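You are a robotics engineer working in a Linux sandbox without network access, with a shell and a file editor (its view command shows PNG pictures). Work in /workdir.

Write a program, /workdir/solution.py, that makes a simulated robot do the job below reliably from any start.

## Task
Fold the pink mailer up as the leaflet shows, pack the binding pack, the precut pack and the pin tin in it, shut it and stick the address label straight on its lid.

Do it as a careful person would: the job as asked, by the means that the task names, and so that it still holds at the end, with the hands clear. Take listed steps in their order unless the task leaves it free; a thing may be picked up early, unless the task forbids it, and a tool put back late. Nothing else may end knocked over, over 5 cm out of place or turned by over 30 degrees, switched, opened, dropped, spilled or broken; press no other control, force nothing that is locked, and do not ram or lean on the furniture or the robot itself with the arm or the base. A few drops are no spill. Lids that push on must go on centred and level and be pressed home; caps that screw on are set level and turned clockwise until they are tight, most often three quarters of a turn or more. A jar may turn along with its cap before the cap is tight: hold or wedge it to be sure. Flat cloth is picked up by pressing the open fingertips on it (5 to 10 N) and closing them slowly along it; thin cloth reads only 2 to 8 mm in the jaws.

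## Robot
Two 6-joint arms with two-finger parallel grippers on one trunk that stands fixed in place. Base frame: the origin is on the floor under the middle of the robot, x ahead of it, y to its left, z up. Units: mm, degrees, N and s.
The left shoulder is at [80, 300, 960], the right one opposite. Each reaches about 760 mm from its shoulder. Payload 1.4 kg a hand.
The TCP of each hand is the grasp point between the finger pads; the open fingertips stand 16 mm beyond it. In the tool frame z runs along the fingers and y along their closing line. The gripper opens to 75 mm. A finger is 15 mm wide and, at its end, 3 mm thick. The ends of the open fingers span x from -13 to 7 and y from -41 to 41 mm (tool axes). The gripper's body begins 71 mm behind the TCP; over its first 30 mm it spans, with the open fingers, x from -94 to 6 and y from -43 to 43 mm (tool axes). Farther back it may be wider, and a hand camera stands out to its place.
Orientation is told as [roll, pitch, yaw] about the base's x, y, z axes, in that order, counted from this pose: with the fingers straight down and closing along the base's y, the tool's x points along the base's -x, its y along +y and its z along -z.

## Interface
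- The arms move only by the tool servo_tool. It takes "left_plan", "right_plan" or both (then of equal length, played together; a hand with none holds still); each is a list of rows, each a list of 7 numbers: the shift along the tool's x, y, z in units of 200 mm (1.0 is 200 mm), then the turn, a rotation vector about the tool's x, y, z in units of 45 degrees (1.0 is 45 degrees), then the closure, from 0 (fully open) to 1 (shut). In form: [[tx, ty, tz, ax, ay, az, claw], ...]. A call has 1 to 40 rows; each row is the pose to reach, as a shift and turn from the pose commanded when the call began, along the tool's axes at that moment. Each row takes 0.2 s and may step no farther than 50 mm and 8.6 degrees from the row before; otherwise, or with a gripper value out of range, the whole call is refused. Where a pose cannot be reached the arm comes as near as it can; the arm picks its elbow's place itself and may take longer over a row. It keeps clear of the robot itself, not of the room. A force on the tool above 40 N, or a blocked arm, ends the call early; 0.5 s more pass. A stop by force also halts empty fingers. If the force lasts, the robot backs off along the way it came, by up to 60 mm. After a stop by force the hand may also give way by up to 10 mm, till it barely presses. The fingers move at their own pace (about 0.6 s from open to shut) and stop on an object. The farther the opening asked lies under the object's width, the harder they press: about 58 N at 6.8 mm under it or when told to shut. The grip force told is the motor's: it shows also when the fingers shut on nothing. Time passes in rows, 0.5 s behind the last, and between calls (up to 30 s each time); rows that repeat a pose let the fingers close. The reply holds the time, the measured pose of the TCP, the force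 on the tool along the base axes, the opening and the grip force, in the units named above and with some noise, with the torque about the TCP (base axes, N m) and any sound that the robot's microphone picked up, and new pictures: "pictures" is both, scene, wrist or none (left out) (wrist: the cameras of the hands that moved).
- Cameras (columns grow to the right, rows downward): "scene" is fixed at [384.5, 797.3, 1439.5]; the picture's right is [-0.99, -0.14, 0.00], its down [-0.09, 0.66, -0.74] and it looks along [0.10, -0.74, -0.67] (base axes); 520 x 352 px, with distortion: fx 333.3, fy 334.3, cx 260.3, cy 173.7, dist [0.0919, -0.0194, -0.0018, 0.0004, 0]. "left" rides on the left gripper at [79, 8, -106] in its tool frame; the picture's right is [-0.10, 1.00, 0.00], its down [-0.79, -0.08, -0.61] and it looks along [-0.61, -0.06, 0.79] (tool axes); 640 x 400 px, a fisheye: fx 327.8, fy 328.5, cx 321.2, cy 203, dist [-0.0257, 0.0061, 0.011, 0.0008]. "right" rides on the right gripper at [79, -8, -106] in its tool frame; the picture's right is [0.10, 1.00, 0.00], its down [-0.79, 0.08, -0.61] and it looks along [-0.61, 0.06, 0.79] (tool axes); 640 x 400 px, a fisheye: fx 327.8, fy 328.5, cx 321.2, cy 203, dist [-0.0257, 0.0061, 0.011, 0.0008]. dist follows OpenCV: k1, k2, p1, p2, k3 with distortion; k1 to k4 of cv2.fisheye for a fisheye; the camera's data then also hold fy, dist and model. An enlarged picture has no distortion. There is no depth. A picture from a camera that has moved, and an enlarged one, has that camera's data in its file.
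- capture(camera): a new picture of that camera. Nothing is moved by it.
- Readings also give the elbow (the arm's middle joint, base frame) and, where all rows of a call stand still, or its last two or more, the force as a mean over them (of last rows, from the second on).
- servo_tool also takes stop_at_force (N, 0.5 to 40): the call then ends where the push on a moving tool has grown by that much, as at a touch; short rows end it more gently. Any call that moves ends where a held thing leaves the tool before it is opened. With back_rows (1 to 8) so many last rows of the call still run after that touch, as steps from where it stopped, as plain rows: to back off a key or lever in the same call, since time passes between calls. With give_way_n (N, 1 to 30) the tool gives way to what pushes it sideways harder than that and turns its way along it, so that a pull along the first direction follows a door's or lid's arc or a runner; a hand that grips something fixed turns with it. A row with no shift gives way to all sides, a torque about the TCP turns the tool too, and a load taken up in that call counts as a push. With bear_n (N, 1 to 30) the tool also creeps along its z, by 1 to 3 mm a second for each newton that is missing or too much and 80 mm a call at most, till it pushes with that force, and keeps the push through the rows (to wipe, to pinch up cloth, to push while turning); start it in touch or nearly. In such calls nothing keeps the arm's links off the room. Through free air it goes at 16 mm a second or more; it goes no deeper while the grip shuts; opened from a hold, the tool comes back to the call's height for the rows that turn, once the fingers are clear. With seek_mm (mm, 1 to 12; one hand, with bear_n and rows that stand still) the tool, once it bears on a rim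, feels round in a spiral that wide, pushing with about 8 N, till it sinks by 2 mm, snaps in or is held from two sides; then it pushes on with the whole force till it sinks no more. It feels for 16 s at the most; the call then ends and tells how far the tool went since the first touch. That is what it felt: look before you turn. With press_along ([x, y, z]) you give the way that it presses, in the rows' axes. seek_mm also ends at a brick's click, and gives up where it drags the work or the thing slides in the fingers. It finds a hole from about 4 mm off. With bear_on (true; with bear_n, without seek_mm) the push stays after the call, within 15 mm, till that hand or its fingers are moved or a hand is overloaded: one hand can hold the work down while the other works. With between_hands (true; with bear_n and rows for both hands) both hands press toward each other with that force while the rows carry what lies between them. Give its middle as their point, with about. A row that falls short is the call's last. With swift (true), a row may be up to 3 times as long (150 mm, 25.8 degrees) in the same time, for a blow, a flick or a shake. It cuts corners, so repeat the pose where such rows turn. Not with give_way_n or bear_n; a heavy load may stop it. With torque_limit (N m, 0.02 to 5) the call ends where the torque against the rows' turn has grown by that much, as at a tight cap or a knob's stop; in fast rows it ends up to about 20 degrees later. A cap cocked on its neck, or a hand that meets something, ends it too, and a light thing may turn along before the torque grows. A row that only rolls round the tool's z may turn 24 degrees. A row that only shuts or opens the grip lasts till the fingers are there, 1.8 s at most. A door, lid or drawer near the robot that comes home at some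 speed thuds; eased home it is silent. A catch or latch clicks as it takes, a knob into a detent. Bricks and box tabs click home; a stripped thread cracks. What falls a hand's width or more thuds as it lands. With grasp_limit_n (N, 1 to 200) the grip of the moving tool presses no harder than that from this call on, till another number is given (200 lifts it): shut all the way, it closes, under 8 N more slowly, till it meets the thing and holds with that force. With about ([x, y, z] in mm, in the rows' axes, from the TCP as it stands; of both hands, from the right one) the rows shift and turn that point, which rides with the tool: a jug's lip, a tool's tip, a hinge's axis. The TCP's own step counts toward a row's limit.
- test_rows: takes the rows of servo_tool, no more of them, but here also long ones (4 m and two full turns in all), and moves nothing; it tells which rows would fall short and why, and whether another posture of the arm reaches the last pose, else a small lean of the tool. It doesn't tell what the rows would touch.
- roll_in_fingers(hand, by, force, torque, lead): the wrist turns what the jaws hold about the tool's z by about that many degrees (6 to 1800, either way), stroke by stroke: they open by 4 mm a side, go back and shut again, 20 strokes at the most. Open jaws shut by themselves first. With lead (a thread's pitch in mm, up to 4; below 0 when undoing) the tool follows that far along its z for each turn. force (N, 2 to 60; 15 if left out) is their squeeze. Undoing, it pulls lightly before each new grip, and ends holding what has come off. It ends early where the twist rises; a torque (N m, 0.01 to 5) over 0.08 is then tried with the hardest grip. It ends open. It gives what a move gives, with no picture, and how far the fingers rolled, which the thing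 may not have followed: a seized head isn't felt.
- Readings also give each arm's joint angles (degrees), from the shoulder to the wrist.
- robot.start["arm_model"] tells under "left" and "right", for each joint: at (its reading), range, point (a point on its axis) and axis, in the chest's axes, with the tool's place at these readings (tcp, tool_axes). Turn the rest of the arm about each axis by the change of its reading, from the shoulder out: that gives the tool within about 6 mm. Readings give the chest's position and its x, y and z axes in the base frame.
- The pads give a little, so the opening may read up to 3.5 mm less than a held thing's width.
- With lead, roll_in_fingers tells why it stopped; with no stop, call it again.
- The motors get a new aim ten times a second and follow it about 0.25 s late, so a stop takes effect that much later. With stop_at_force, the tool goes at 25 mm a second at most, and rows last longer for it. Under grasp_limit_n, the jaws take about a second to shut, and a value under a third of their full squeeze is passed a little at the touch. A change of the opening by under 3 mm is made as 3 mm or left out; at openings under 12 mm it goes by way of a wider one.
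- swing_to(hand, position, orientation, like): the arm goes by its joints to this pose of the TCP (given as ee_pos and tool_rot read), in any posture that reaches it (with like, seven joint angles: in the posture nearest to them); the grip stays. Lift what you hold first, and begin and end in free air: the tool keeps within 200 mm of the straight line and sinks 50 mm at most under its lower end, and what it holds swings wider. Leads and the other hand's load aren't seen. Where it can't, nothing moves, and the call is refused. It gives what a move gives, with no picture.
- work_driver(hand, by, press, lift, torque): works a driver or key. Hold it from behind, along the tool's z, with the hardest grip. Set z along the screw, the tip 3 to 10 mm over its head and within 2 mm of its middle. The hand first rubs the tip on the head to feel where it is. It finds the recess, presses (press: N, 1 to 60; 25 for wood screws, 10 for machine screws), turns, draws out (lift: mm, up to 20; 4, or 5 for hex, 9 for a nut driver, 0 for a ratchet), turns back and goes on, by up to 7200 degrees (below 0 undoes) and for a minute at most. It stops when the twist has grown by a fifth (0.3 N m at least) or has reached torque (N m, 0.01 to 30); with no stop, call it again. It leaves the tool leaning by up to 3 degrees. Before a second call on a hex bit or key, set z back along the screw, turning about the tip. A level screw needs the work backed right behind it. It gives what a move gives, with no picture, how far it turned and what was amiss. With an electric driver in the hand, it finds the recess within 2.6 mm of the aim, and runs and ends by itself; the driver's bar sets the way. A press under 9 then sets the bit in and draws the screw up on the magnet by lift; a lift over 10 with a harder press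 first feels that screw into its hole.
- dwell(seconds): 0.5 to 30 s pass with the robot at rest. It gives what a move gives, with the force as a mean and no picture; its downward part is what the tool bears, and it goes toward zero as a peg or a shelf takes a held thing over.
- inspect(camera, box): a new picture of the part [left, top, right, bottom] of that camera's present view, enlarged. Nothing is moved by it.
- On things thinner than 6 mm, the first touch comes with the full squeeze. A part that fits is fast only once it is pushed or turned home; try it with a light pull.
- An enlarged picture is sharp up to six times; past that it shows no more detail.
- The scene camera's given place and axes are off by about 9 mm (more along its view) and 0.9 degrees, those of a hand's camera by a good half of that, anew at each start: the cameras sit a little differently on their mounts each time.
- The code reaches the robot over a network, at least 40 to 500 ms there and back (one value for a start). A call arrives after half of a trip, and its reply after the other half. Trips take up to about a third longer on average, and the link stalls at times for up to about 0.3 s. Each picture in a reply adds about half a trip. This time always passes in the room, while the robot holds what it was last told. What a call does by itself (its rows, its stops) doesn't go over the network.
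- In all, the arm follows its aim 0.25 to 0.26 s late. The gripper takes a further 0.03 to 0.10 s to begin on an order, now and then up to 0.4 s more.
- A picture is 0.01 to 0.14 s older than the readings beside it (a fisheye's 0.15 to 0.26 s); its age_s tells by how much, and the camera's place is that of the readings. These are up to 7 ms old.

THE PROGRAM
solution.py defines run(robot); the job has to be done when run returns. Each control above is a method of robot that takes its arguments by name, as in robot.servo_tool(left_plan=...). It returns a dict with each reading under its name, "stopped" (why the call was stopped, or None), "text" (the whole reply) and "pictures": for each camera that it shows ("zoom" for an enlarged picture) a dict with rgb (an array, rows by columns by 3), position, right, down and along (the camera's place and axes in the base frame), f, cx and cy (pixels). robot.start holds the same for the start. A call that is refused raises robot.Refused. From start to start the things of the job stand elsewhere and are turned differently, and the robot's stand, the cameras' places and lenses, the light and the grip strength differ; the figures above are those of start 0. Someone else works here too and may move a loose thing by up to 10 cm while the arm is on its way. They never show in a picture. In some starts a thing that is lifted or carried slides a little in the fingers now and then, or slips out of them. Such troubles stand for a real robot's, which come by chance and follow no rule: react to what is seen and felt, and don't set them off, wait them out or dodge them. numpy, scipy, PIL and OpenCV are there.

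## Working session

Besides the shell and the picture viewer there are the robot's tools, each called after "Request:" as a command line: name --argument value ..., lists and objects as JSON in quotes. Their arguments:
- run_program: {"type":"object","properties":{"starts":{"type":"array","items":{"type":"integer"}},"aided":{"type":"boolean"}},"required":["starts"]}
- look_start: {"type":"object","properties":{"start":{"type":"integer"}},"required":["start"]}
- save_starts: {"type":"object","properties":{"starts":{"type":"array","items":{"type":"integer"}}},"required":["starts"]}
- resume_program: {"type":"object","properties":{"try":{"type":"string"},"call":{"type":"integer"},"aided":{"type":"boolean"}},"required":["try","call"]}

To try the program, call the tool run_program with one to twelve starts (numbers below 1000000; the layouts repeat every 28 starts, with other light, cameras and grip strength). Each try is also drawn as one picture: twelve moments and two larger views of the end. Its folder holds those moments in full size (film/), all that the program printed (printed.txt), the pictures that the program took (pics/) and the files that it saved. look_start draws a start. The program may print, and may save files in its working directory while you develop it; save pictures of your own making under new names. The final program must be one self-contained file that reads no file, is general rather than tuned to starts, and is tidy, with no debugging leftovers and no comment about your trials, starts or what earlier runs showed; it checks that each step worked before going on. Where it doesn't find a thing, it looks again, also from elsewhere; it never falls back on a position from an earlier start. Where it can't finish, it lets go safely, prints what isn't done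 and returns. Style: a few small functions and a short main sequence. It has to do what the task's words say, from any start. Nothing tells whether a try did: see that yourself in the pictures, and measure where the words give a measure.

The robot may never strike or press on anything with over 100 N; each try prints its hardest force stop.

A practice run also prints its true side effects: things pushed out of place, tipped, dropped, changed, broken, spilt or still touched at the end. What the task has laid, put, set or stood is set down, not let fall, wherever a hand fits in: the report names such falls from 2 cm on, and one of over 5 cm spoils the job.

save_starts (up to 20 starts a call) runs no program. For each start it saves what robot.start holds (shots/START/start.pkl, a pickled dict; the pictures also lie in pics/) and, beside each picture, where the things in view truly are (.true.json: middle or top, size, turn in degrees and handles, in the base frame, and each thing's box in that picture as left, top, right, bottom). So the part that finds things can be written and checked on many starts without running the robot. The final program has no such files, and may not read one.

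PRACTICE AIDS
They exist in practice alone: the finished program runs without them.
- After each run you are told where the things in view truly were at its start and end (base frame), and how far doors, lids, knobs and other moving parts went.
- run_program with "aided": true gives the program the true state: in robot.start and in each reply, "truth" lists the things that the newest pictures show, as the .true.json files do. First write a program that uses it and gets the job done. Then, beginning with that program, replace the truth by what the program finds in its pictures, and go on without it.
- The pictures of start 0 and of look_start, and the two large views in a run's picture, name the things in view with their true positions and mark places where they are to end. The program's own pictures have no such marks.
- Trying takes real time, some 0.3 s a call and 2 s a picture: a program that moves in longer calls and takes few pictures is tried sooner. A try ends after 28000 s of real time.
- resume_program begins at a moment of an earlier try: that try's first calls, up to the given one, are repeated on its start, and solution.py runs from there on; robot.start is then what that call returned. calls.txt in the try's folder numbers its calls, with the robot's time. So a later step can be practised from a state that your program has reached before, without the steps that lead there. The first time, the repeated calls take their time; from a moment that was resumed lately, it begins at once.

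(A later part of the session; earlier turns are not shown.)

```bash
cd /workdir && cat final/a_math.py final/b_arm.py final/c_mailer.py
```

```text
"""Folds a flat mailer into a box, packs it, shuts it and labels it.

Lengths are in mm, angles in degrees and forces in N. A pose is a 4 x 4 matrix. The mailer's own frame has its
origin under the middle of its floor, u to its right and v towards its lid.
"""
import contextlib
import itertools

import cv2
import numpy as np
from scipy.optimize import least_squares
from scipy.spatial import cKDTree
from scipy.spatial.transform import Rotation

TABLE = 740.0
X, Y, UP = XYZ = np.eye(3)
EYE = np.eye(4)
DOWN = np.diag([-1.0, 1.0, -1.0])


class Failed(Exception):
    """A step did not work."""


# ---------------------------------------------------------------- poses

def vec(*a):
    return np.array(a, float)


def norm(v):
    return np.linalg.norm(v, axis=-1)


def unit(v):
    return np.asarray(v, float) / np.maximum(norm(v), 1e-9)[..., None]


def sin(deg):
    return np.sin(np.radians(deg))


def cos(deg):
    return np.cos(np.radians(deg))


def heading(v):
    return np.degrees(np.arctan2(v[..., 1], v[..., 0]))


def wrapped(deg, period=360):
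    return (deg + period / 2) % period - period / 2


def rot(axis, deg):
    x, y, z = axis
    K = np.array([[0, -z, y], [z, 0, -x], [-y, x, 0]])
    deg = np.asarray(deg, float)[..., None, None]
    return XYZ + sin(deg) * K + (1 - cos(deg)) * (K @ K)


def rotvec(R):
    return np.degrees(Rotation.from_matrix(R).as_rotvec())


def pose(p=(0, 0, 0), R=XYZ):
    p = np.asarray(p, float)
    T = np.zeros(np.broadcast_shapes(p.shape[:-1], R.shape[:-2]) + (4, 4))
    T[..., :3, :3], T[..., :3, 3], T[..., 3, 3] = R, p, 1
    return T


def nudge(x):
    """The pose that shifts by x[:3] and turns by the rotation vector x[3:]."""
    return pose(x[..., :3], Rotation.from_rotvec(np.radians(x[..., 3:6])).as_matrix())


def change(A, B):
    """The nudge that leads from pose A to pose B."""
    D = inv(A) @ B
    return np.concatenate([D[..., :3, 3], rotvec(D[..., :3, :3])], -1)


def inv(T):
    return np.linalg.inv(T)


def apply(T, p):
    p = np.asarray(p, float)
    if p.ndim == 1:
        return T[..., :3, :3] @ p + T[..., :3, 3]
    return p @ np.swapaxes(T[..., :3, :3], -1, -2) + T[..., None, :3, 3]


def about(p, axis, deg):
    R = rot(axis, deg)
    return pose(p - R @ np.asarray(p, float), R)


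def lying(x, y, yaw):
    """The pose of a thing on the table."""
    return pose(np.stack(np.broadcast_arrays(x, y, TABLE), -1), rot(UP, yaw))


def yaw_of(T):
    return heading(T[..., :2, 0])


def between(A, B, t, centre=(0, 0, 0)):
    """Part of the way from A to B, with the given point on a straight line."""
    C = pose(centre)
    return A @ C @ nudge(np.multiply.outer(t, change(A @ C, B @ C))) @ inv(C)


def lifted(T, height):
    return pose(np.multiply.outer(height, UP)) @ T


def backed(T, way):
    return T @ pose(np.multiply.outer(way, -UP))


def grid(*ranges):
    return np.stack(np.meshgrid(*ranges, indexing='ij'), -1).reshape(-1, len(ranges))


# ---------------------------------------------------------------- the arms' geometry

TIP = vec(1, 0, 18)
WRIST = vec(-44, 0, -166.3)
Q_LOW = vec(-148, -88, 2, -88, 2, -118)
Q_HIGH = vec(173, 118, 175, 88, 178, 118)
Q_MIDDLE = vec(35, 35, 90, 45, 90, 0)
STIFFNESS = vec(80, 80, 80, 15, 10, 10)
# Balls (centre, radius) that cover the hand, in the tool frame, and the arm's links, with all joints at zero.
HAND_BALLS = np.array([
    (0, 0, 8, 9), (-20, 0, -30, 18), (-10, 30, -70, 15), (-10, -30, -70, 15), (-85, 32, -68, 14), (-85, -32, -68, 14),
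    (-48, 25, -70, 18), (-48, -25, -70, 18), (-44, 0, -110, 29), (82, 0, -120, 22), (35, 0, -112, 12), (*WRIST, 33)])
LINK_BALLS = np.array([
    (-15, 0, 1543, 28), (-50, 0, 1543, 32), (-50, 0, 1518, 32), (20, 14, 1473, 36), (20, -14, 1473, 36),
    (32, 0, 1420, 30), (46, 0, 1362, 30), (63, 0, 1294, 32), (80, 0, 1224, 42), (80, 0, 1140, 36), (80, 0, 1060, 36)])
BALL_LINKS = [3, 3, 3, 3, 3, 2, 2, 2, 2, 1, 1]
RADII = np.r_[HAND_BALLS[:, 3], LINK_BALLS[:, 3]]


def axes(z, y):
    """The orientation with this z axis and its y axis nearest to y."""
    x = unit(np.cross(y, z))
    return np.column_stack([x, np.cross(unit(z), x), unit(z)])


def lean(towards, tilt, roll=0, rake=0):
    """Fingers that point down, tilted towards a heading, rolled about themselves and raked in their own plane."""
    return rot(UP, towards) @ rot(Y, -np.asarray(tilt)) @ rot(UP, roll) @ DOWN @ rot(Y, -np.asarray(rake))


def at(p, R, point=TIP):
    """The tool pose with orientation R that brings a point of the tool to p."""
    return pose(p - R @ point, R)


def finger(y):
    """The end of the finger whose pad lies at y in the tool frame."""
    return TIP + y * Y


class Arm:
    """Kinematics of one arm; side is 1 for the left and -1 for the right."""

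    def __init__(self, side):
        self.side, self.trunk = side, EYE
        self.mount = vec(0, 300 * side, 0)
        self.points = self.mount + [(60, 0, 919), (80, 0, 960), (80, 0, 1224), (20, 0, 1469), (20, 0, 1543), (20, 0, 1543)]
        self.axes = np.array([-side * UP, Y, Y, Y, -side * X, Y])
        self.tool = pose((64, 133.7 * side, 1543), rot(X, 90 * side))

    def links(self, q):
        turns = [about(p, a, q[..., k]) for k, (p, a) in enumerate(zip(self.points, self.axes))]
        return self.trunk @ np.stack(list(itertools.accumulate(turns, np.matmul)), -3)

    def forward(self, q):
        return self.links(q)[..., 5, :, :] @ self.tool

    def solve(self, T):
        """The joint angles for a tool pose, and their margin to the limits (below 0: out of reach)."""
        T = inv(self.trunk) @ T
        w = apply(T, WRIST) - self.mount - (60, 0, 960)
        turn = heading(w)
        R = rot(UP, -turn) @ T[..., :3, :3]
        pitch = heading(R[..., [2, 0], 2])
        out = np.hypot(w[..., 0], w[..., 1]) - 20 - 74 * sin(pitch)
        up = w[..., 2] - 74 * cos(pitch)
        span, upper, fore, crook = np.hypot(out, up), 264.0, 252.24, 13.76
        bend = np.degrees(np.arccos(np.clip((span ** 2 - upper ** 2 - fore ** 2) / (2 * upper * fore), -1, 1)))
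        shoulder = np.degrees(np.arctan2(out, up) - np.arctan2(fore * sin(bend), upper + fore * cos(bend)))
        swivel = np.degrees(np.arccos(np.clip(-self.side * R[..., 1, 2], -1, 1)))
        roll = self.side * heading((rot(Y, -pitch) @ R)[..., 0, :2])
        q = np.stack([-self.side * turn, shoulder, bend + crook, wrapped(pitch - shoulder - bend - crook), swivel, roll], -1)
        return q, np.minimum(self.margin(q), (upper + fore - 6 - span) / 2)

    def margin(self, q):
        return np.minimum(q - Q_LOW, Q_HIGH - q).min(-1)

    def balls(self, q):
        links = self.links(q)
        centres = np.c_[LINK_BALLS[:, :3] + self.mount, np.ones(len(LINK_BALLS))]
        arm = (links[..., BALL_LINKS, :3, :] @ centres[:, :, None])[..., 0]
        return np.concatenate([apply(links[..., 5, :, :] @ self.tool, HAND_BALLS[:, :3]), arm], -2)

    def jacobian(self, q, point):
        """How a point of the tool moves with each joint, in mm per radian."""
        links = self.links(q)
        axis = (links[:, :3, :3] @ self.axes[:, :, None])[..., 0]
        origin = (links[:, :3, :3] @ self.points[:, :, None])[..., 0] + links[:, :3, 3]
        return np.cross(axis, apply(links[5] @ self.tool, point) - origin)

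    def loaded(self, T, force, point=TIP):
        """The pose to aim at so that the soft arm, with its tool at T, pushes with this force."""
        q = self.solve(T)[0]
        return self.forward(q + np.degrees(self.jacobian(q, point) @ force / 1000 / STIFFNESS))

    def compliance(self, T, point):
        J = self.jacobian(self.solve(T)[0], point)
        return J.T @ (J / STIFFNESS[:, None]) / 1000


def stand_gap(shapes):
    """How far the arm stays from the robot's stand: a slab, with a post under each end."""
    x, y, z = np.moveaxis(shapes, -1, 0)
    return (np.hypot(np.maximum(x - 160, 0), np.maximum(z - 875, np.maximum(815 - z, 0) * (abs(y) < 320))) - RADII).min((-1, -2))


def arm_gap(a, b):
    return (norm(a[..., :, None, :] - b[..., None, :, :]) - RADII[:, None] - RADII).min((-1, -2, -3))


# ---------------------------------------------------------------- the mailer

def mirrored(half):
    return half + [(-u, v) for u, v in half[::-1] if u]


def cut_pattern():
    """name -> (parent, point on the crease, way the panel lies from it, outline), as the blank lies flat."""
    panels = {
        'floor': (None, (0, 0), (0, 1), mirrored([(93.3, -58.5), (93.3, 58.5)])),
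        'front': ('floor', (0, -58.5), (0, -1), mirrored([(0, -109.3), (7, -112.5), (10.2, -119.7), (90.6, -119.7), (91, -58.5)])),
        'back': ('floor', (0, 58.5), (0, 1), mirrored([(91, 58.5), (90.6, 120.5)])),
        'lid': ('back', (0, 120.5), (0, 1), mirrored([(85, 120.5), (85, 235.1)])),
        'tuck': ('lid', (0, 235.1), (0, 1), mirrored([(81, 235.1), (80.5, 273.6), (75.6, 283.6), (64.9, 291.2)]))}
    ear = [(91, 60.5), (139, 59.8), (144.8, 64.2), (144.7, 102.5), (120.3, 116.2), (91, 118.4)]
    wing = [(85, 121.5), (102.2, 127.3), (116.2, 138.5), (130.9, 157.3), (138.7, 172.6), (138.4, 211.2), (85, 230)]
    for side, s in (('left ', -1), ('right ', 1)):
        for name, parent, crease, outline in (
                ('outer', 'floor', 93.3, [(93.3, -59.2), (155.4, -59.2), (155.4, 59.2), (93.3, 59.2)]),
                ('top', side + 'outer', 155.4, [(155.4, -56.3), (160.1, -56.3), (160.1, 56.3), (155.4, 56.3)]),
                ('inner', side + 'top', 160.1, [(160.1, -56.1), (220, -53.2), (220, 53.2), (160.1, 56.1)]),
                ('front ear', 'front', 91, [(u, -v) for u, v in ear]),
                ('back ear', 'back', 91, ear),
                ('wing', 'lid', 85, wing)):
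            panels[side + name] = (parent, (s * crease, 0), (s, 0), [(s * u, v) for u, v in outline])
    return panels


def panel_map():
    """The index of the panel at each half millimetre of the blank, -1 beside it."""
    image = np.full((1200, 1200), -1, np.int16)
    for k, panel in enumerate(PANELS.values()):
        cv2.fillPoly(image, [np.int32(np.round(2 * np.array(panel[3]) + 600))], k)
    return image


def panel_at(p):
    cell = np.clip(np.round(2 * p[..., :2] + 600), 0, 1199).astype(int)
    return PANEL_MAP[cell[..., 1], cell[..., 0]]


def rim_points(spacing=5):
    """Points along all panels' edges: their panel, their place and the way out of the panel."""
    rows = []
    for k, panel in enumerate(PANELS.values()):
        corners = np.array(panel[3], float)
        turning = np.sign(cv2.contourArea(np.float32(corners), True))
        for a, b in zip(corners, np.roll(corners, -1, 0)):
            n = int(norm(b - a) / spacing)
            out = turning * unit((b - a)[::-1] * (1, -1))
            rows += [(k, *(a + (b - a) * (i + 0.5) / n), 1, *out, 0) for i in range(n)]
    rows = np.array(rows)
    return rows[:, 0].astype(int), rows[:, 1:4], rows[:, 4:]


def folded(angles):
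    """Where each panel's flat points go, in the mailer's frame, when the creases stand at these angles."""
    frames = {None: EYE}
    for name, (parent, point, (u, v), _) in PANELS.items():
        frames[name] = frames[parent] @ about((*point, 1), (v, -u, 0), angles.get(name, 0))
    return np.array([frames[name] for name in PANELS])


def placed(frames, panel, points):
    return np.einsum('nij,nj->ni', frames[panel, :3, :3], points) + frames[panel, :3, 3]


def panel_frame(name, angles):
    return folded(angles)[NAMES.index(name)]


def surface(angles):
    return placed(folded(angles), panel_at(SURFACE), SURFACE)


PANELS = cut_pattern()
NAMES = list(PANELS)
PANEL_MAP = panel_map()
RIM_PANEL, RIM, RIM_OUT = rim_points()
SURFACE = np.vstack([grid(np.arange(-216, 217, 12), np.arange(-114, 292, 12), [1]), (RIM - 1.5 * RIM_OUT)[::3]])
SURFACE = SURFACE[panel_at(SURFACE) >= 0]
HEART = vec(0, 55, 0)


class Crease:
    """A crease, in the mailer's frame; angles count from the flat flap towards the side it folds to."""

    def __init__(self, name, along, angles):
        parent, point, (u, v), _ = PANELS[name]
        F = panel_frame(parent, angles)
        self.origin = apply(F, vec(*point, 1) + along * vec(abs(v), abs(u), 0))
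        self.flat, self.normal = F[:3, :3] @ (u, v, 0), F[:3, 2]

    def way(self, angle):
        return self.flat * cos(angle) + self.normal * sin(angle)

    def point(self, out, up):
        return self.origin + self.flat * out + self.normal * up

    def arc(self, angle, radius, behind=0):
        return self.origin + self.way(angle) * radius - self.way(angle + 90) * behind


class Mailer:
    """What is known of the mailer: its pose, its creases' angles, and how far off these may be."""

    def __init__(self, M):
        self.M, self.angles, self.doubts = M, dict.fromkeys(NAMES[1:], 0.0), {}

    def expect(self, angles, doubt):
        self.angles, self.doubts = self.angles | angles, self.doubts | dict.fromkeys(angles, doubt)

    def points(self):
        return apply(self.M, surface(self.angles))
```

```bash
cd /workdir && cat final/d_rig.py final/e_view.py
```

```text
# ---------------------------------------------------------------- moving the hands

class Hand(Arm):
    """One arm with its gripper. Poses are true ones; its flaws tell how they differ from the motors' readings."""

    def __init__(self, rig, name, side):
        super().__init__(side)
        self.rig, self.name = rig, name
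        self.motors, self.flaws = Arm(side), np.zeros(18)
        self.aim, self.gap = self.reading(), self.opening()
        self.camera = inv(self.aim) @ camera_pose(rig.reply['pictures'][name])
        self.hold, self.grip = None, EYE

    @property
    def other(self):
        return self.rig.hand(-self.side)

    def reading(self):
        turn = Rotation.from_euler('xyz', self.rig.reply[self.name + '_tool_rot'], degrees=True)
        return pose(self.rig.reply[self.name + '_ee_pos'], turn.as_matrix() @ DOWN)

    def opening(self):
        return self.rig.reply[self.name + '_finger_gap']

    def joints(self, motor_pose=None):
        q = self.motors.solve(self.reading() if motor_pose is None else motor_pose)[0]
        return q + slack(q, self.flaws)

    def motor_joints(self, q):
        return q - slack(q - slack(q, self.flaws), self.flaws)

    def margin(self, q):
        return self.motors.margin(self.motor_joints(q))

    def shapes(self, q):
        """The arm's balls as they truly lie, and as the robot, which keeps clear of itself, believes them to."""
        return np.stack([self.balls(q), self.motors.balls(self.motor_joints(q))], -3)

    def room(self, q, gap, things, load=0):
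        """How far the arm and its load stay from the table and from a tree of points, and how far from the stand."""
        fingers = [(0, y, z) for y in (gap / 2 + 2, -gap / 2 - 2) for z in (10, -20)] + [(-45, 0, -35), (0, 0, 10)]
        shapes, radii = self.shapes(q), np.r_[RADII[1:], 7, 12, 7, 12, 20, load or -99]
        centres = np.concatenate([shapes[..., 0, 1:, :], apply(self.forward(q), fingers)], -2)
        away = np.minimum(things.query(centres, distance_upper_bound=150)[0], 150)
        return (centres[..., 2] - TABLE - radii).min(-1), (away - radii).min(-1), stand_gap(shapes)

    def pose(self):
        return self.forward(self.joints())

    def target(self):
        return self.forward(self.joints(self.aim))

    def motor_pose(self, T):
        q, margin = self.solve(T)
        if margin < -4:
            raise Failed(f'the {self.name} hand cannot reach its work')
        return self.motors.forward(self.motor_joints(q))

    def move(self, *stops, **options):
        return self.rig.move({self: stops}, **options)

    def set_gap(self, gap, hold=2, **options):
        return self.move((self.target(), gap), hold=hold, **options)

    def pinch(self, force):
        """Shuts the fingers where they are; returns the thickness of what they hold."""
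        self.set_gap(0, hold=6, grasp_limit_n=force)
        return self.opening()

    def settle(self):
        """Tells the robot the aimed pose outright, so that small steps do not add up to an error."""
        turn = Rotation.from_matrix(self.aim[:3, :3] @ DOWN).as_euler('xyz', degrees=True)
        try:
            self.rig.call('swing_to', hand=self.name, position=self.aim[:3, 3].tolist(), orientation=turn.tolist())
        except self.rig.robot.Refused:
            pass

    def steer(self, stops, frame=EYE, push=None, limit=4, within=99, point=TIP, **options):
        """Follows stops (pose, gap, directions); the push along the directions grows until the tool keeps up."""
        push = np.zeros(len(stops[0][2])) if push is None else push
        for T, gap, ways in stops:
            for _ in range(4):
                F = frame() if callable(frame) else frame
                D = np.asarray(ways) @ F[:3, :3].T
                self.move((self.loaded(F @ T, push @ D, point), gap), **options)
                lag = D @ (apply(F @ T, point) - apply(self.pose(), point))
                push = push + 0.7 * np.linalg.solve(D @ self.compliance(F @ T, point) @ D.T, lag)
                push *= min(1, limit / (norm(push) + 1e-9))
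                if norm(lag) < within:
                    break
        return push

    def reach(self, T, within=2, **options):
        self.steer([(T, self.gap, XYZ)], limit=3, within=within, hold=1, **options)

    def travel(self, T, gap=None, load=0):
        """Goes through free air to T, round whatever is in the way; load is the radius of what the hand carries."""
        gap = self.gap if gap is None else gap
        postures = find_route(self, self.joints(self.aim), self.solve(T)[0], max(gap, self.gap), load)
        self.move(*[(P, gap) for P in self.forward(postures[1:-1])], (T, gap), step=45, careful=load > 0)
        self.settle()

    def rest(self):
        T = at((70, 540 * self.side, 955), lean(88 * self.side, 0))
        if norm(change(self.target(), T)) > 30:
            self.travel(T)


def slack(q, flaws):
    return flaws[:6] + flaws[12:] * np.radians(q - Q_MIDDLE)


class Rig:
    """The robot, and what it knows of its workplace."""

    def __init__(self, robot):
        self.robot, self.reply, self.heard = robot, robot.start, ''
        self.hands = self.left, self.right = Hand(self, 'left', 1), Hand(self, 'right', -1)
        self.scene = View(robot.start['pictures']['scene'])
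        self.scene_flaws, self.trunk_flaws = np.zeros(6), np.zeros(3)
        self.tints, self.sightings = {}, []
        self.box = self.bench = None
        self.packs, self.places = new_packs(), {}

    def hand(self, side):
        return self.left if side > 0 else self.right

    def things(self, *but):
        """A tree of points on all that stands in the hands' way."""
        known = [self.box, self.bench] + [pack for pack in self.packs if pack.T is not None]
        points = np.vstack([(0, 0, 0)] + [thing.points() for thing in known if thing and thing not in but])
        return cKDTree(points[abs(points[:, 2] - TABLE) > 5])

    def call(self, tool, **arguments):
        reply = getattr(self.robot, tool)(**arguments)
        if 'left_ee_pos' in reply:
            self.reply = reply
        self.heard += reply.get('heard') or ''
        return reply

    def wait(self, seconds):
        self.call('dwell', seconds=seconds)

    def move(self, paths, step=25, hold=0, careful=False, **options):
        """Moves hands together along their stops, each a pose or (pose, gap); careful: a lost hold is a failure."""
        ends = {}
        for hand, stops in paths.items():
            stops = [s if isinstance(s, tuple) else (s, hand.gap) for s in stops]
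            ends[hand] = [(hand.motor_pose(T), gap) for T, gap in stops]
        rows = in_rows(ends, step, hold)
        for _ in range(40):
            count = self.play({hand: r[:40] for hand, r in rows.items()}, options)
            lost = self.reply['stopped']
            if lost:
                kept = {hand: [(hand.aim, hand.gap)] * len(next(iter(rows.values()))) for hand in self.hands}
                for hand in self.hands:
                    hand.aim = hand.reading()
                if careful or 'held thing' not in lost:
                    raise Failed(lost)
                rows = in_rows({hand: r[count - 1:] for hand, r in (kept | rows).items()}, 45, 0)
            else:
                rows = {hand: r[count:] for hand, r in rows.items()}
            if not all(rows.values()):
                return

    def play(self, rows, options):
        """Plays up to 40 rows; returns how many were begun."""
        plans = {}
        for hand, stops in rows.items():
            steps = change(hand.aim, np.array([T for T, _ in stops])) / (200, 200, 200, 45, 45, 45)
            plans[hand.name + '_plan'] = np.c_[steps, [np.clip(1 - gap / 75, 0, 1) for _, gap in stops]].tolist()
            hand.aim, hand.gap = stops[-1]
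        reply = self.call('servo_tool', **plans, **options)
        for hand in rows:
            if any(key.startswith(hand.name + ' hand out of reach') for key in reply):
                hand.aim = hand.reading()
                raise Failed(f'the {hand.name} hand fell short of its way')
        words = (reply['stopped'] or '').split()
        return int(words[words.index('row') + 1].rstrip(':')) if 'row' in words else len(stops)


def in_rows(ends, step, hold):
    """Cuts the hands' stops into rows that are short enough for the robot."""
    starts = {hand: [(hand.aim, hand.gap)] + stops[:-1] for hand, stops in ends.items()}
    legs = {hand: change(*(np.array([T for T, _ in stops]) for stops in (starts[hand], ends[hand]))) for hand in ends}
    turn = 8.4 if step > 40 else 7
    counts = np.max([np.maximum(norm(d[:, :3]) / step, norm(d[:, 3:]) / turn) for d in legs.values()], 0).astype(int) + 1
    rows = {hand: [(T @ nudge(d * i / n), gap + (last - gap) * i / n)
                   for (T, gap), (_, last), d, n in zip(starts[hand], ends[hand], legs[hand], counts) for i in range(1, n + 1)]
            for hand in ends}
    return {hand: r + r[-1:] * hold for hand, r in rows.items()}


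def find_route(hand, first, last, gap, load):
    """Postures that lead from one to another, clear of the table, what is on it, the stand and the other arm."""
    things, other = hand.rig.things(), hand.other.shapes(hand.other.joints())

    def judge(vias):
        ends = [first, *np.clip(vias, Q_LOW + 8, Q_HIGH - 8).reshape(-1, 6), last]
        q = np.vstack([first] + [np.linspace(a, b, int(abs(b - a).max() / 3.5) + 2)[1:] for a, b in zip(ends, ends[1:])])
        room, tool = np.min([*hand.room(q, gap, things, load), arm_gap(hand.shapes(q), other)], 0), hand.forward(q)
        wanted = np.minimum(*(room[k] + 0.2 * norm(tool[:, :3, 3] - tool[k, :3, 3]) for k in (0, -1)))
        return (room - np.minimum(wanted, 25)).min(), q

    drawn, chance = vec(0, -22, 8, 10, 0, 0), np.random.default_rng(0)
    plain = [np.empty((0, 6)), [first + drawn, last + drawn], [first + drawn], [last + drawn]]
    wider = ([q + k * drawn + chance.normal(0, 5 * k, 6) * (1, 0.6, 1.5, 2, 2, 2) for q in (first, last)]
             for k in np.linspace(0.5, 3, 150))
    best = (-np.inf, None)
    for vias in itertools.chain(plain, wider):
        best = max(best, judge(np.array(vias)), key=lambda route: route[0])
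        if best[0] > -4:
            break
    return best[1]


# ---------------------------------------------------------------- pictures

def camera_pose(picture):
    u, _, vt = np.linalg.svd(np.column_stack([picture['right'], picture['down'], picture['along']]))
    return pose(picture['position'], u @ vt)


class View:
    """A picture with its lens; T is the camera's pose."""

    def __init__(self, picture):
        self.rgb, self.T = picture['rgb'], camera_pose(picture)
        self.focus = vec(picture['f'], picture.get('fy') or picture['f'])
        self.centre = vec(picture['cx'], picture['cy'])
        self.fisheye = picture.get('model') == 'fisheye'
        self.lens = picture.get('dist', np.zeros(5))

    def project(self, points):
        p = (points - self.T[:3, 3]) @ self.T[:3, :3]
        k = self.lens
        if self.fisheye:
            angle = np.arctan2(norm(p[..., :2]), p[..., 2])
            xy = unit(p[..., :2]) * (angle * np.polyval([*k[3::-1], 1], np.minimum(angle ** 2, 1.8)))[..., None]
        else:
            xy = p[..., :2] / np.maximum(p[..., 2:], 1)
            r2 = np.minimum((xy ** 2).sum(-1, keepdims=True), 2)
            xy = xy * (np.polyval([k[4], k[1], k[0], 1], r2) + 2 * xy @ [[k[3]], [k[2]]]) + r2 * (k[3], k[2])
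        return np.float32(xy * self.focus + self.centre)

    def sample(self, image, pixels, outside=0):
        """The image's values at these pixels (an array of rows of them)."""
        return cv2.remap(image, pixels, None, cv2.INTER_LINEAR, borderValue=outside)

    def develop(self, tint, hands):
        """Takes the colour cast out, and marks what is pink, what the arms leave clear and what is not dark either."""
        self.colour = cv2.GaussianBlur(np.float32(self.rgb / tint), (0, 0), 0.7)
        self.light = self.colour.mean(2)
        self.red, self.blue = ((self.colour[..., k] - self.colour[..., 1]) / (self.light + 20) for k in (0, 2))
        self.pink = np.min([self.red + self.blue, 4 * self.blue + 0.25, 2.5 * self.red], 0)
        self.bright = np.percentile(self.light, 80)
        self.clear = np.ones(self.light.shape, np.float32)
        for hand in hands:
            self.hide(hand.balls(hand.joints())[-8:], RADII[-8:])
        self.open = self.clear * cv2.erode(np.float32(self.light > 0.4 * self.bright), np.ones((3, 3)))
        return self

    def hide(self, balls, radii):
        away = norm(balls - self.T[:3, 3])
        ahead = (balls - self.T[:3, 3]) @ self.T[:3, 2] > np.maximum(0.3 * away, 2 * radii)
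        pixels, sizes = np.int32(self.project(balls)).tolist(), self.focus[0] * (2.4 * radii + 8) / away
        for k in np.flatnonzero(ahead[1:] & ahead[:-1]):
            cv2.line(self.clear, pixels[k], pixels[k + 1], 0, int(sizes[k:k + 2].max()))

    def plan(self, image, points):
        """The image's values at a grid of points; 0 where they are not in view."""
        return self.sample(image, self.project(points))


def tint_of(rgb):
    """The colour cast of a picture, from its bright and nearly grey parts."""
    pixels = cv2.blur(np.float32(rgb), (3, 3))[::4, ::4].reshape(-1, 3) + 4
    red, _, blue = np.log(pixels / pixels[:, 1:2]).T
    grey = (pixels[:, 1] > 90) & (pixels.max(1) < 250) & (red + blue < 0.1) & (abs(red - 0.1) < 0.2) & (blue > -0.4)
    if grey.sum() < 50:
        return vec(1.1, 1, 0.9)
    return np.exp([np.median(red[grey]), 0, np.percentile(blue[grey], 65)])


def photograph(rig, camera, reply):
    """The reply's picture, from where the camera truly is."""
    view = View(next(iter(reply['pictures'].values())))
    if camera == 'scene':
        view.T = rig.scene.T @ nudge(rig.scene_flaws) @ inv(rig.scene.T) @ view.T
    else:
        hand = getattr(rig, camera)
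        view.T = hand.pose() @ hand.camera @ nudge(hand.flaws[6:12])
    return view.develop(rig.tints.setdefault(camera, tint_of(view.rgb)), rig.hands)


def hand_view(hand):
    hand.move(hand.target(), hold=2)
    return photograph(hand.rig, hand.name, hand.rig.call('capture', camera=hand.name))


def scene_view(rig, points=None):
    """The scene camera's picture, enlarged about these points if any are given."""
    if points is None:
        return photograph(rig, 'scene', rig.call('capture', camera='scene'))
    pixels, size = rig.scene.project(points), rig.scene.rgb.shape[1::-1]
    low, high = np.clip(pixels.min(0) - 20, 0, np.subtract(size, 60)), np.clip(pixels.max(0) + 20, 60, size)
    return photograph(rig, 'scene', rig.call('inspect', camera='scene', box=np.int32([*low, *high]).tolist()))
```

```bash
cd /workdir && cat final/f_see.py final/g_calibrate.py
```

```text
# ---------------------------------------------------------------- seeing the mailer

PINK = 0.12
VIEW_SPREAD = np.repeat([1.2, 0.3], 3)
LYING_SPREAD = (10, 10, 0.7, 1, 1, 5)


def search(views, images, points, weights, places, yaws):
    """The pose on the table at which the images' values at the points, weighted, add up highest, and that sum."""
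    best = (-np.inf, None)
    for yaw in yaws:
        poses = lying(*places.T, yaw)
        scores = sum(v.sample(image, v.project(apply(poses, points))) for v, image in zip(views, images)) @ weights
        best = max(best, (scores.max(), poses[scores.argmax()]), key=lambda found: found[0])
    return best[::-1]


def search_near(views, images, points, weights, M, span, turn, count=7):
    steps = np.linspace(-1, 1, count)
    return search(views, images, points, weights, M[:2, 3] + span * grid(steps, steps), yaw_of(M) + turn * steps)[0]


def search_mailer(views, angles, M, span, turn):
    """Roughly where the mailer is, if it is within a span and a turn of M."""
    images = [(np.float32(v.pink > PINK) - 0.6) * v.open for v in views]
    points = surface(angles)[::7]
    weights = np.ones(len(points))
    places = M[:2, 3] + grid(*[np.linspace(-span, span, 7 + span // 15)] * 2)
    M = search(views, images, points, weights, places, yaw_of(M) + np.linspace(-turn, turn, 3 + turn // 4))[0]
    return search_near(views, images, points, weights, M, 20, 8, 9)


def first_hits(frames, eye, rays):
    """The nearest panel that each ray meets (-1: none), and how far away."""
    back = inv(frames)
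    origin, way = apply(back, eye)[:, None], unit(rays) @ np.swapaxes(back[:, :3, :3], 1, 2)
    far = (1 - origin[..., 2]) / (way[..., 2] + 1e-12)
    far[(far < 0) | (panel_at(origin + far[..., None] * way) != np.arange(len(frames))[:, None])] = np.inf
    return np.where(np.isfinite(far.min(0)), far.argmin(0), -1), far.min(0)


class Edges:
    """The mailer's edges that a view should show, and where it does show them, within a reach in mm."""

    def __init__(self, view, frames, panels, reach):
        self.eye = view.T[:3, 3]
        self.predict(view, frames, np.flatnonzero(np.isin(RIM_PANEL, panels)), reach < 7)
        self.found, self.planes = np.zeros(0, bool), np.zeros((0, 3))
        if len(self.index):
            self.match(view, reach)

    def predict(self, view, frames, index, with_inner):
        panel = RIM_PANEL[index]
        points, normal = placed(frames, panel, RIM[index]), frames[panel, :3, 2]
        out = placed(frames, panel, (RIM + RIM_OUT)[index]) - points
        rays = points - self.eye
        across = np.cross(unit(rays), np.cross(normal, out))
        facing = (unit(across) * out).sum(1)
        length, across = norm(across), unit(across) * np.sign(facing)[:, None]
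        beyond, far = first_hits(frames, self.eye, rays + 2.5 * across)
        marked = (abs((frames[beyond, :3, 2] * normal).sum(1)) < 0.9) | (abs(far - norm(rays)) > 15)
        shown = (first_hits(frames, self.eye, rays - 1.5 * out)[0] == panel) & (abs(facing) > 0.1)
        shown &= (beyond < 0) | (marked & with_inner)
        shown &= (view.sample(view.open, view.project(points)[None])[0] > 0.9) & (unit(rays) @ view.T[:3, 2] > 0.3)
        self.index, self.points, self.across, self.outer = index[shown], points[shown], across[shown], beyond[shown] < 0
        self.pixel = norm(rays[shown]) / view.focus[0]
        self.weight = length[shown] * np.where(self.outer, 1, 0.4)

    def match(self, view, reach):
        n = int(reach / np.median(self.pixel)) + 1
        offsets = np.arange(-n - 3, n + 4) * self.pixel[:, None]
        pixels = view.project(self.points[:, None] + offsets[..., None] * self.across[:, None])
        colour, pink, seen = (view.sample(image, pixels) for image in (view.colour, view.pink, view.open))
        contrast = norm(colour[:, 2:] - colour[:, :-2]) / (colour[:, 1:-1].mean(2) + 20)
        before, here, after = contrast[:, 1:-3], contrast[:, 2:-2], contrast[:, 3:-1]
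        fits = (pink[:, :-6] > PINK) & ((pink[:, 6:] < PINK) == self.outer[:, None]) & (seen[:, :-6] * seen[:, 6:] > 0.9)
        fits &= (here > 0.07) & (here >= before) & (here > after)
        best = np.arange(len(fits)), (fits * np.minimum(here, 0.3) * (1 - 0.6 * abs(np.linspace(-1, 1, 2 * n + 1)))).argmax(1)
        shift = 0.5 * (after - before)[best] / np.maximum((2 * here - before - after)[best], 1e-6)
        self.found = fits[best]
        self.offset = offsets[:, 3:-3][best] + np.clip(shift, -0.5, 0.5) * self.pixel
        rays = self.points - self.eye
        self.planes = self.across - unit(rays) * (self.offset / norm(rays))[:, None]

    def misses(self, frames):
        """How far the found edges lie from those of these frames."""
        index = self.index[self.found]
        return ((placed(frames, RIM_PANEL[index], RIM[index]) - self.eye) * self.planes[self.found]).sum(1)

    def score(self):
        return self.weight @ (self.found - 0.4)


class Estimate:
    """The mailer's pose and angles that fit the views best, given a guess and how far off it may be."""

    def __init__(self, views, M, angles, spread, doubts, reach=12):
        self.views, self.guess, self.names = views, (M, angles), list(doubts)
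        self.spread = np.r_[spread, list(doubts.values()), np.tile(VIEW_SPREAD, len(views) * (len(views) > 1))]
        self.x = np.zeros(len(self.spread))
        unsure = [name for name in NAMES if doubts.get(name, 0) > 6]
        for near in (reach, reach / 1.5, reach / 2.5):
            self.refine(panels_without(unsure), near)
        for k, name in enumerate(unsure):
            self.scan(name, panels_without(unsure[k + 1:]))
        for near in (5, 3.5, 2.5, 2):
            self.refine(panels_without([]), near)
        self.M, self.angles = self.state(self.x)
        self.doubts = dict(zip(self.names, np.sqrt(np.diag(self.covariance))[6:]))
        found = np.concatenate([e.found[e.outer] for e in self.edges])
        self.seen, self.agreement = found.sum(), found.sum() / (len(found) + 1e-9)

    def state(self, x):
        M, angles = self.guess
        return M @ nudge(x[:6]), angles | {name: angles[name] + d for name, d in zip(self.names, x[6:])}

    def frames(self, x):
        """The panels' poses for each view; each of several views may be a little off."""
        M, angles = self.state(x)
        shifts = x[6 + len(self.names):].reshape(-1, 6)
        return M @ (nudge(shifts) if len(shifts) else EYE[None])[:, None] @ folded(angles)

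    def scan(self, name, panels):
        """Tries one crease at all angles, and takes the best as the guess."""
        k, (M, angles) = 6 + self.names.index(name), self.guess
        moved = np.setdiff1d(panels, panels_without([name]))
        step = 220 / np.ptp(RIM[np.isin(RIM_PANEL, moved)] @ (*PANELS[name][2], 0)).clip(40)

        def score(turn):
            frames = self.frames(np.where(np.arange(len(self.x)) == k, turn, self.x))
            odds = 4 * np.log1p((turn / self.spread[k]) ** 2)
            return sum(Edges(v, own, moved, 2.5).score() for v, own in zip(self.views, frames)) - odds

        turn = max(np.arange(-70 if name == 'lid' or 'ear' in name else -10, 135, step) - angles[name], key=score)
        self.guess, self.x[k] = (M, angles | {name: angles[name] + turn}), 0

    def refine(self, panels, reach):
        self.edges = [Edges(v, frames, panels, reach) for v, frames in zip(self.views, self.frames(self.x))]
        noise = np.concatenate([np.hypot(e.pixel, 0.8)[e.found] for e in self.edges])
        weight = np.concatenate([e.weight[e.found] for e in self.edges]) / noise ** 2
        tries = map(self.frames, self.x + 0.01 * np.eye(len(self.x) + 1, len(self.x), -1))
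        misses = np.array([np.concatenate(list(map(Edges.misses, self.edges, frames))) for frames in tries])
        J, step = (misses[1:] - misses[0]) / 0.01, 0 * self.x
        for _ in range(6):
            trust = weight / (1 + ((misses[0] + step @ J) / np.maximum(reach / 4, 0.7 * noise)) ** 2)
            self.covariance = inv(J * trust @ J.T + np.diag(self.spread ** -2))
            step = -self.covariance @ (J * trust @ misses[0] + self.x / self.spread ** 2)
        self.x = self.x + step


def panels_without(names):
    """The panels that hang on none of these creases."""
    kept = [None]
    for name, panel in PANELS.items():
        if name not in names and panel[0] in kept:
            kept.append(name)
    return [NAMES.index(name) for name in kept[1:]]


def look(rig, *hands):
    """Brings what is known of the lying mailer up to date."""
    box = rig.box
    doubts = {name: 1.5 for name, angle in box.angles.items() if abs(angle) > 5} | box.doubts
    views = [scene_view(rig, box.points())] + [hand_view(hand) for hand in hands]
    seen = Estimate(views, box.M, box.angles, LYING_SPREAD, doubts)
    if seen.agreement < 0.7 or seen.seen < 40:
        views += [scene_view(rig)] + [hand_view(hand) for hand in rig.hands if hand not in hands]
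        guesses = box.M, search_mailer(views, box.angles, box.M, 120, 36)
        seen = max((Estimate(views, M, box.angles, LYING_SPREAD, doubts) for M in guesses), key=lambda e: e.seen)
    if seen.agreement < 0.45 or seen.seen < 30:
        raise Failed('the mailer does not look as it should')
    M = lying(*seen.M[:2, 3], yaw_of(seen.M))
    for hand in rig.hands:
        if hand.hold:
            hand.grip = inv(M) @ box.M @ hand.grip
    box.M, box.angles = M, seen.angles
    box.doubts = {name: doubt for name, doubt in seen.doubts.items() if doubt > 1.5}
    return seen


# ---------------------------------------------------------------- calibrating on the flat blank

FLAW_SPREAD = np.repeat([3, 3, 0.7, 1], [6, 3, 3, 6])
SPREADS = np.r_[FLAW_SPREAD, FLAW_SPREAD, 12, 12, 25, 1, 1, 1, 5, 1, 1]
SIGHTING_NOISE = np.diag(np.repeat([0.6, 0.15], 3) ** 2)
FLAT = Mailer(EYE).angles


def blank_in(view, M, span, turn):
    return Estimate([view], search_mailer([view], FLAT, M, span, turn), FLAT, np.repeat([25, 5], 3), {}, 20)


def sight_blank(rig, view, hand):
    """Notes how the blank lies before a camera."""
    seen = blank_in(view, rig.box.M, 45, 8)
    if seen.seen > 60 and seen.agreement > 0.7:
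        weights = np.linalg.cholesky(inv(seen.covariance + SIGHTING_NOISE)).T
        q = hand.motor_joints(hand.joints()) if hand else np.zeros(6)
        rig.sightings.append((hand.side if hand else 0, q, inv(view.T) @ seen.M, weights))
        fit_flaws(rig)


def fit_flaws(rig):
    """Finds the flaws of arms, cameras and trunk, and the blank's place, that explain the sightings."""
    sides, q, seen, weights = map(np.array, zip(*rig.sightings))

    def adopt(x):
        rig.left.flaws, rig.right.flaws, rig.scene_flaws, rig.trunk_flaws, place = np.split(x, (18, 36, 42, 45))
        rig.left.trunk = rig.right.trunk = pose(960 * UP) @ nudge(np.r_[0, 0, rig.trunk_flaws, 0]) @ pose(-960 * UP)
        rig.box.M = lying(*place)

    def misfit(x):
        adopt(x)
        cameras = np.tile(rig.scene.T @ nudge(rig.scene_flaws), (len(q), 1, 1))
        for hand in rig.hands:
            own = q[sides == hand.side]
            cameras[sides == hand.side] = hand.forward(own + slack(own, hand.flaws)) @ hand.camera @ nudge(hand.flaws[6:12])
        return np.r_[(weights @ change(seen, inv(cameras) @ rig.box.M)[..., None]).ravel(), x[:45] / SPREADS]

    start = np.r_[rig.left.flaws, rig.right.flaws, rig.scene_flaws, rig.trunk_flaws, rig.box.M[:2, 3], yaw_of(rig.box.M)]
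    adopt(least_squares(misfit, start, loss='soft_l1', f_scale=2, max_nfev=8).x)


def viewpoints(hand, count):
    """Tool poses, as unlike as may be, from which the hand's camera sees the blank well."""
    def some(low, high):
        return chance.uniform(low, high, 3000)

    chance = np.random.default_rng(0)
    R = lean(hand.side * some(-130, 40), some(0, 55), some(-110, 110))
    targets = apply(hand.rig.box.M, np.c_[some(-60, 60), some(0, 110), some(0, 0)])
    T = at(targets - (R @ hand.camera[:3, 2]) * some(240, 380)[:, None], R, hand.camera[:3, 3])
    q, margin = hand.solve(T)
    shapes = hand.shapes(q)
    balls = shapes[:, 0]
    good = (margin > 10) & ((balls[..., 2] - RADII).min(1) > TABLE + 105) & (balls[..., 0].max(1) < 590)
    good &= (stand_gap(shapes) > 40) & (arm_gap(shapes, hand.other.shapes(hand.other.joints())) > 60)
    good &= ((R @ hand.camera[:3, 2])[:, 2] < -0.6) & (abs(balls[:, :12, 1]).max(1) < 400)
    T, q = T[good], q[good] * (1.5, 2, 1.5, 1, 1, 0.7)
    chosen = [norm(q - q.mean(0)).argmin()]
    while len(chosen) < min(count, len(q)):
        chosen.append(norm(q[:, None] - q[chosen]).min(1).argmax())
    tour = chosen[:1]
    while len(tour) < len(chosen):
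        tour.append(min(set(chosen) - set(tour), key=lambda k: norm(q[k] - q[tour[-1]])))
    return T[tour]


def overviews(rig):
    """Views of the whole table, one after another: from the scene camera, then from the hands held high."""
    yield scene_view(rig)
    for hand in rig.hands:
        for x, y, towards in ((330, 300, 0), (330, 330, -80), (350, 90, 40)):
            hand.travel(at((x, y * hand.side, 955), lean(towards * hand.side, 0)), 75)
            yield hand_view(hand)
        hand.rest()


def find_blank(rig):
    """Looks for the flat blank all over the table."""
    for view in overviews(rig):
        seen = max((blank_in(view, lying(440, 40, yaw), 280, 20) for yaw in range(0, 360, 45)),
                   key=lambda e: e.seen * e.agreement ** 2)
        if seen.seen > 120 and seen.agreement > 0.75:
            heart = apply(seen.M, HEART)
            heart += (heart - view.T[:3, 3]) * (heart[2] - TABLE) / (view.T[2, 3] - heart[2])
            rig.box = Mailer(lying(*heart[:2], yaw_of(seen.M)) @ pose(-HEART))
            return
    raise Failed('the flat mailer was not found')


def calibrate(rig, count=12):
    """Looks at the flat blank from many postures, to learn where the hands and cameras truly are."""
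    for _ in range(3):
        for hand in rig.hands:
            hand.rest()
        find_blank(rig)
        rig.sightings = []
        for hand in rig.hands:
            hand.rest()
        sight_blank(rig, scene_view(rig, rig.box.points()), None)
        for hand in rig.hands:
            for T in viewpoints(hand, count):
                hand.travel(T, 75)
                sight_blank(rig, hand_view(hand), hand)
            hand.rest()
        again = Estimate([scene_view(rig, rig.box.points())], rig.box.M, FLAT, (1, 1, 0.5, 0.1, 0.1, 0.3), {}, 5)
        if again.agreement > 0.6 and len(rig.sightings) > 1.5 * count:
            return
    raise Failed('the hands could not be calibrated on the blank')
```

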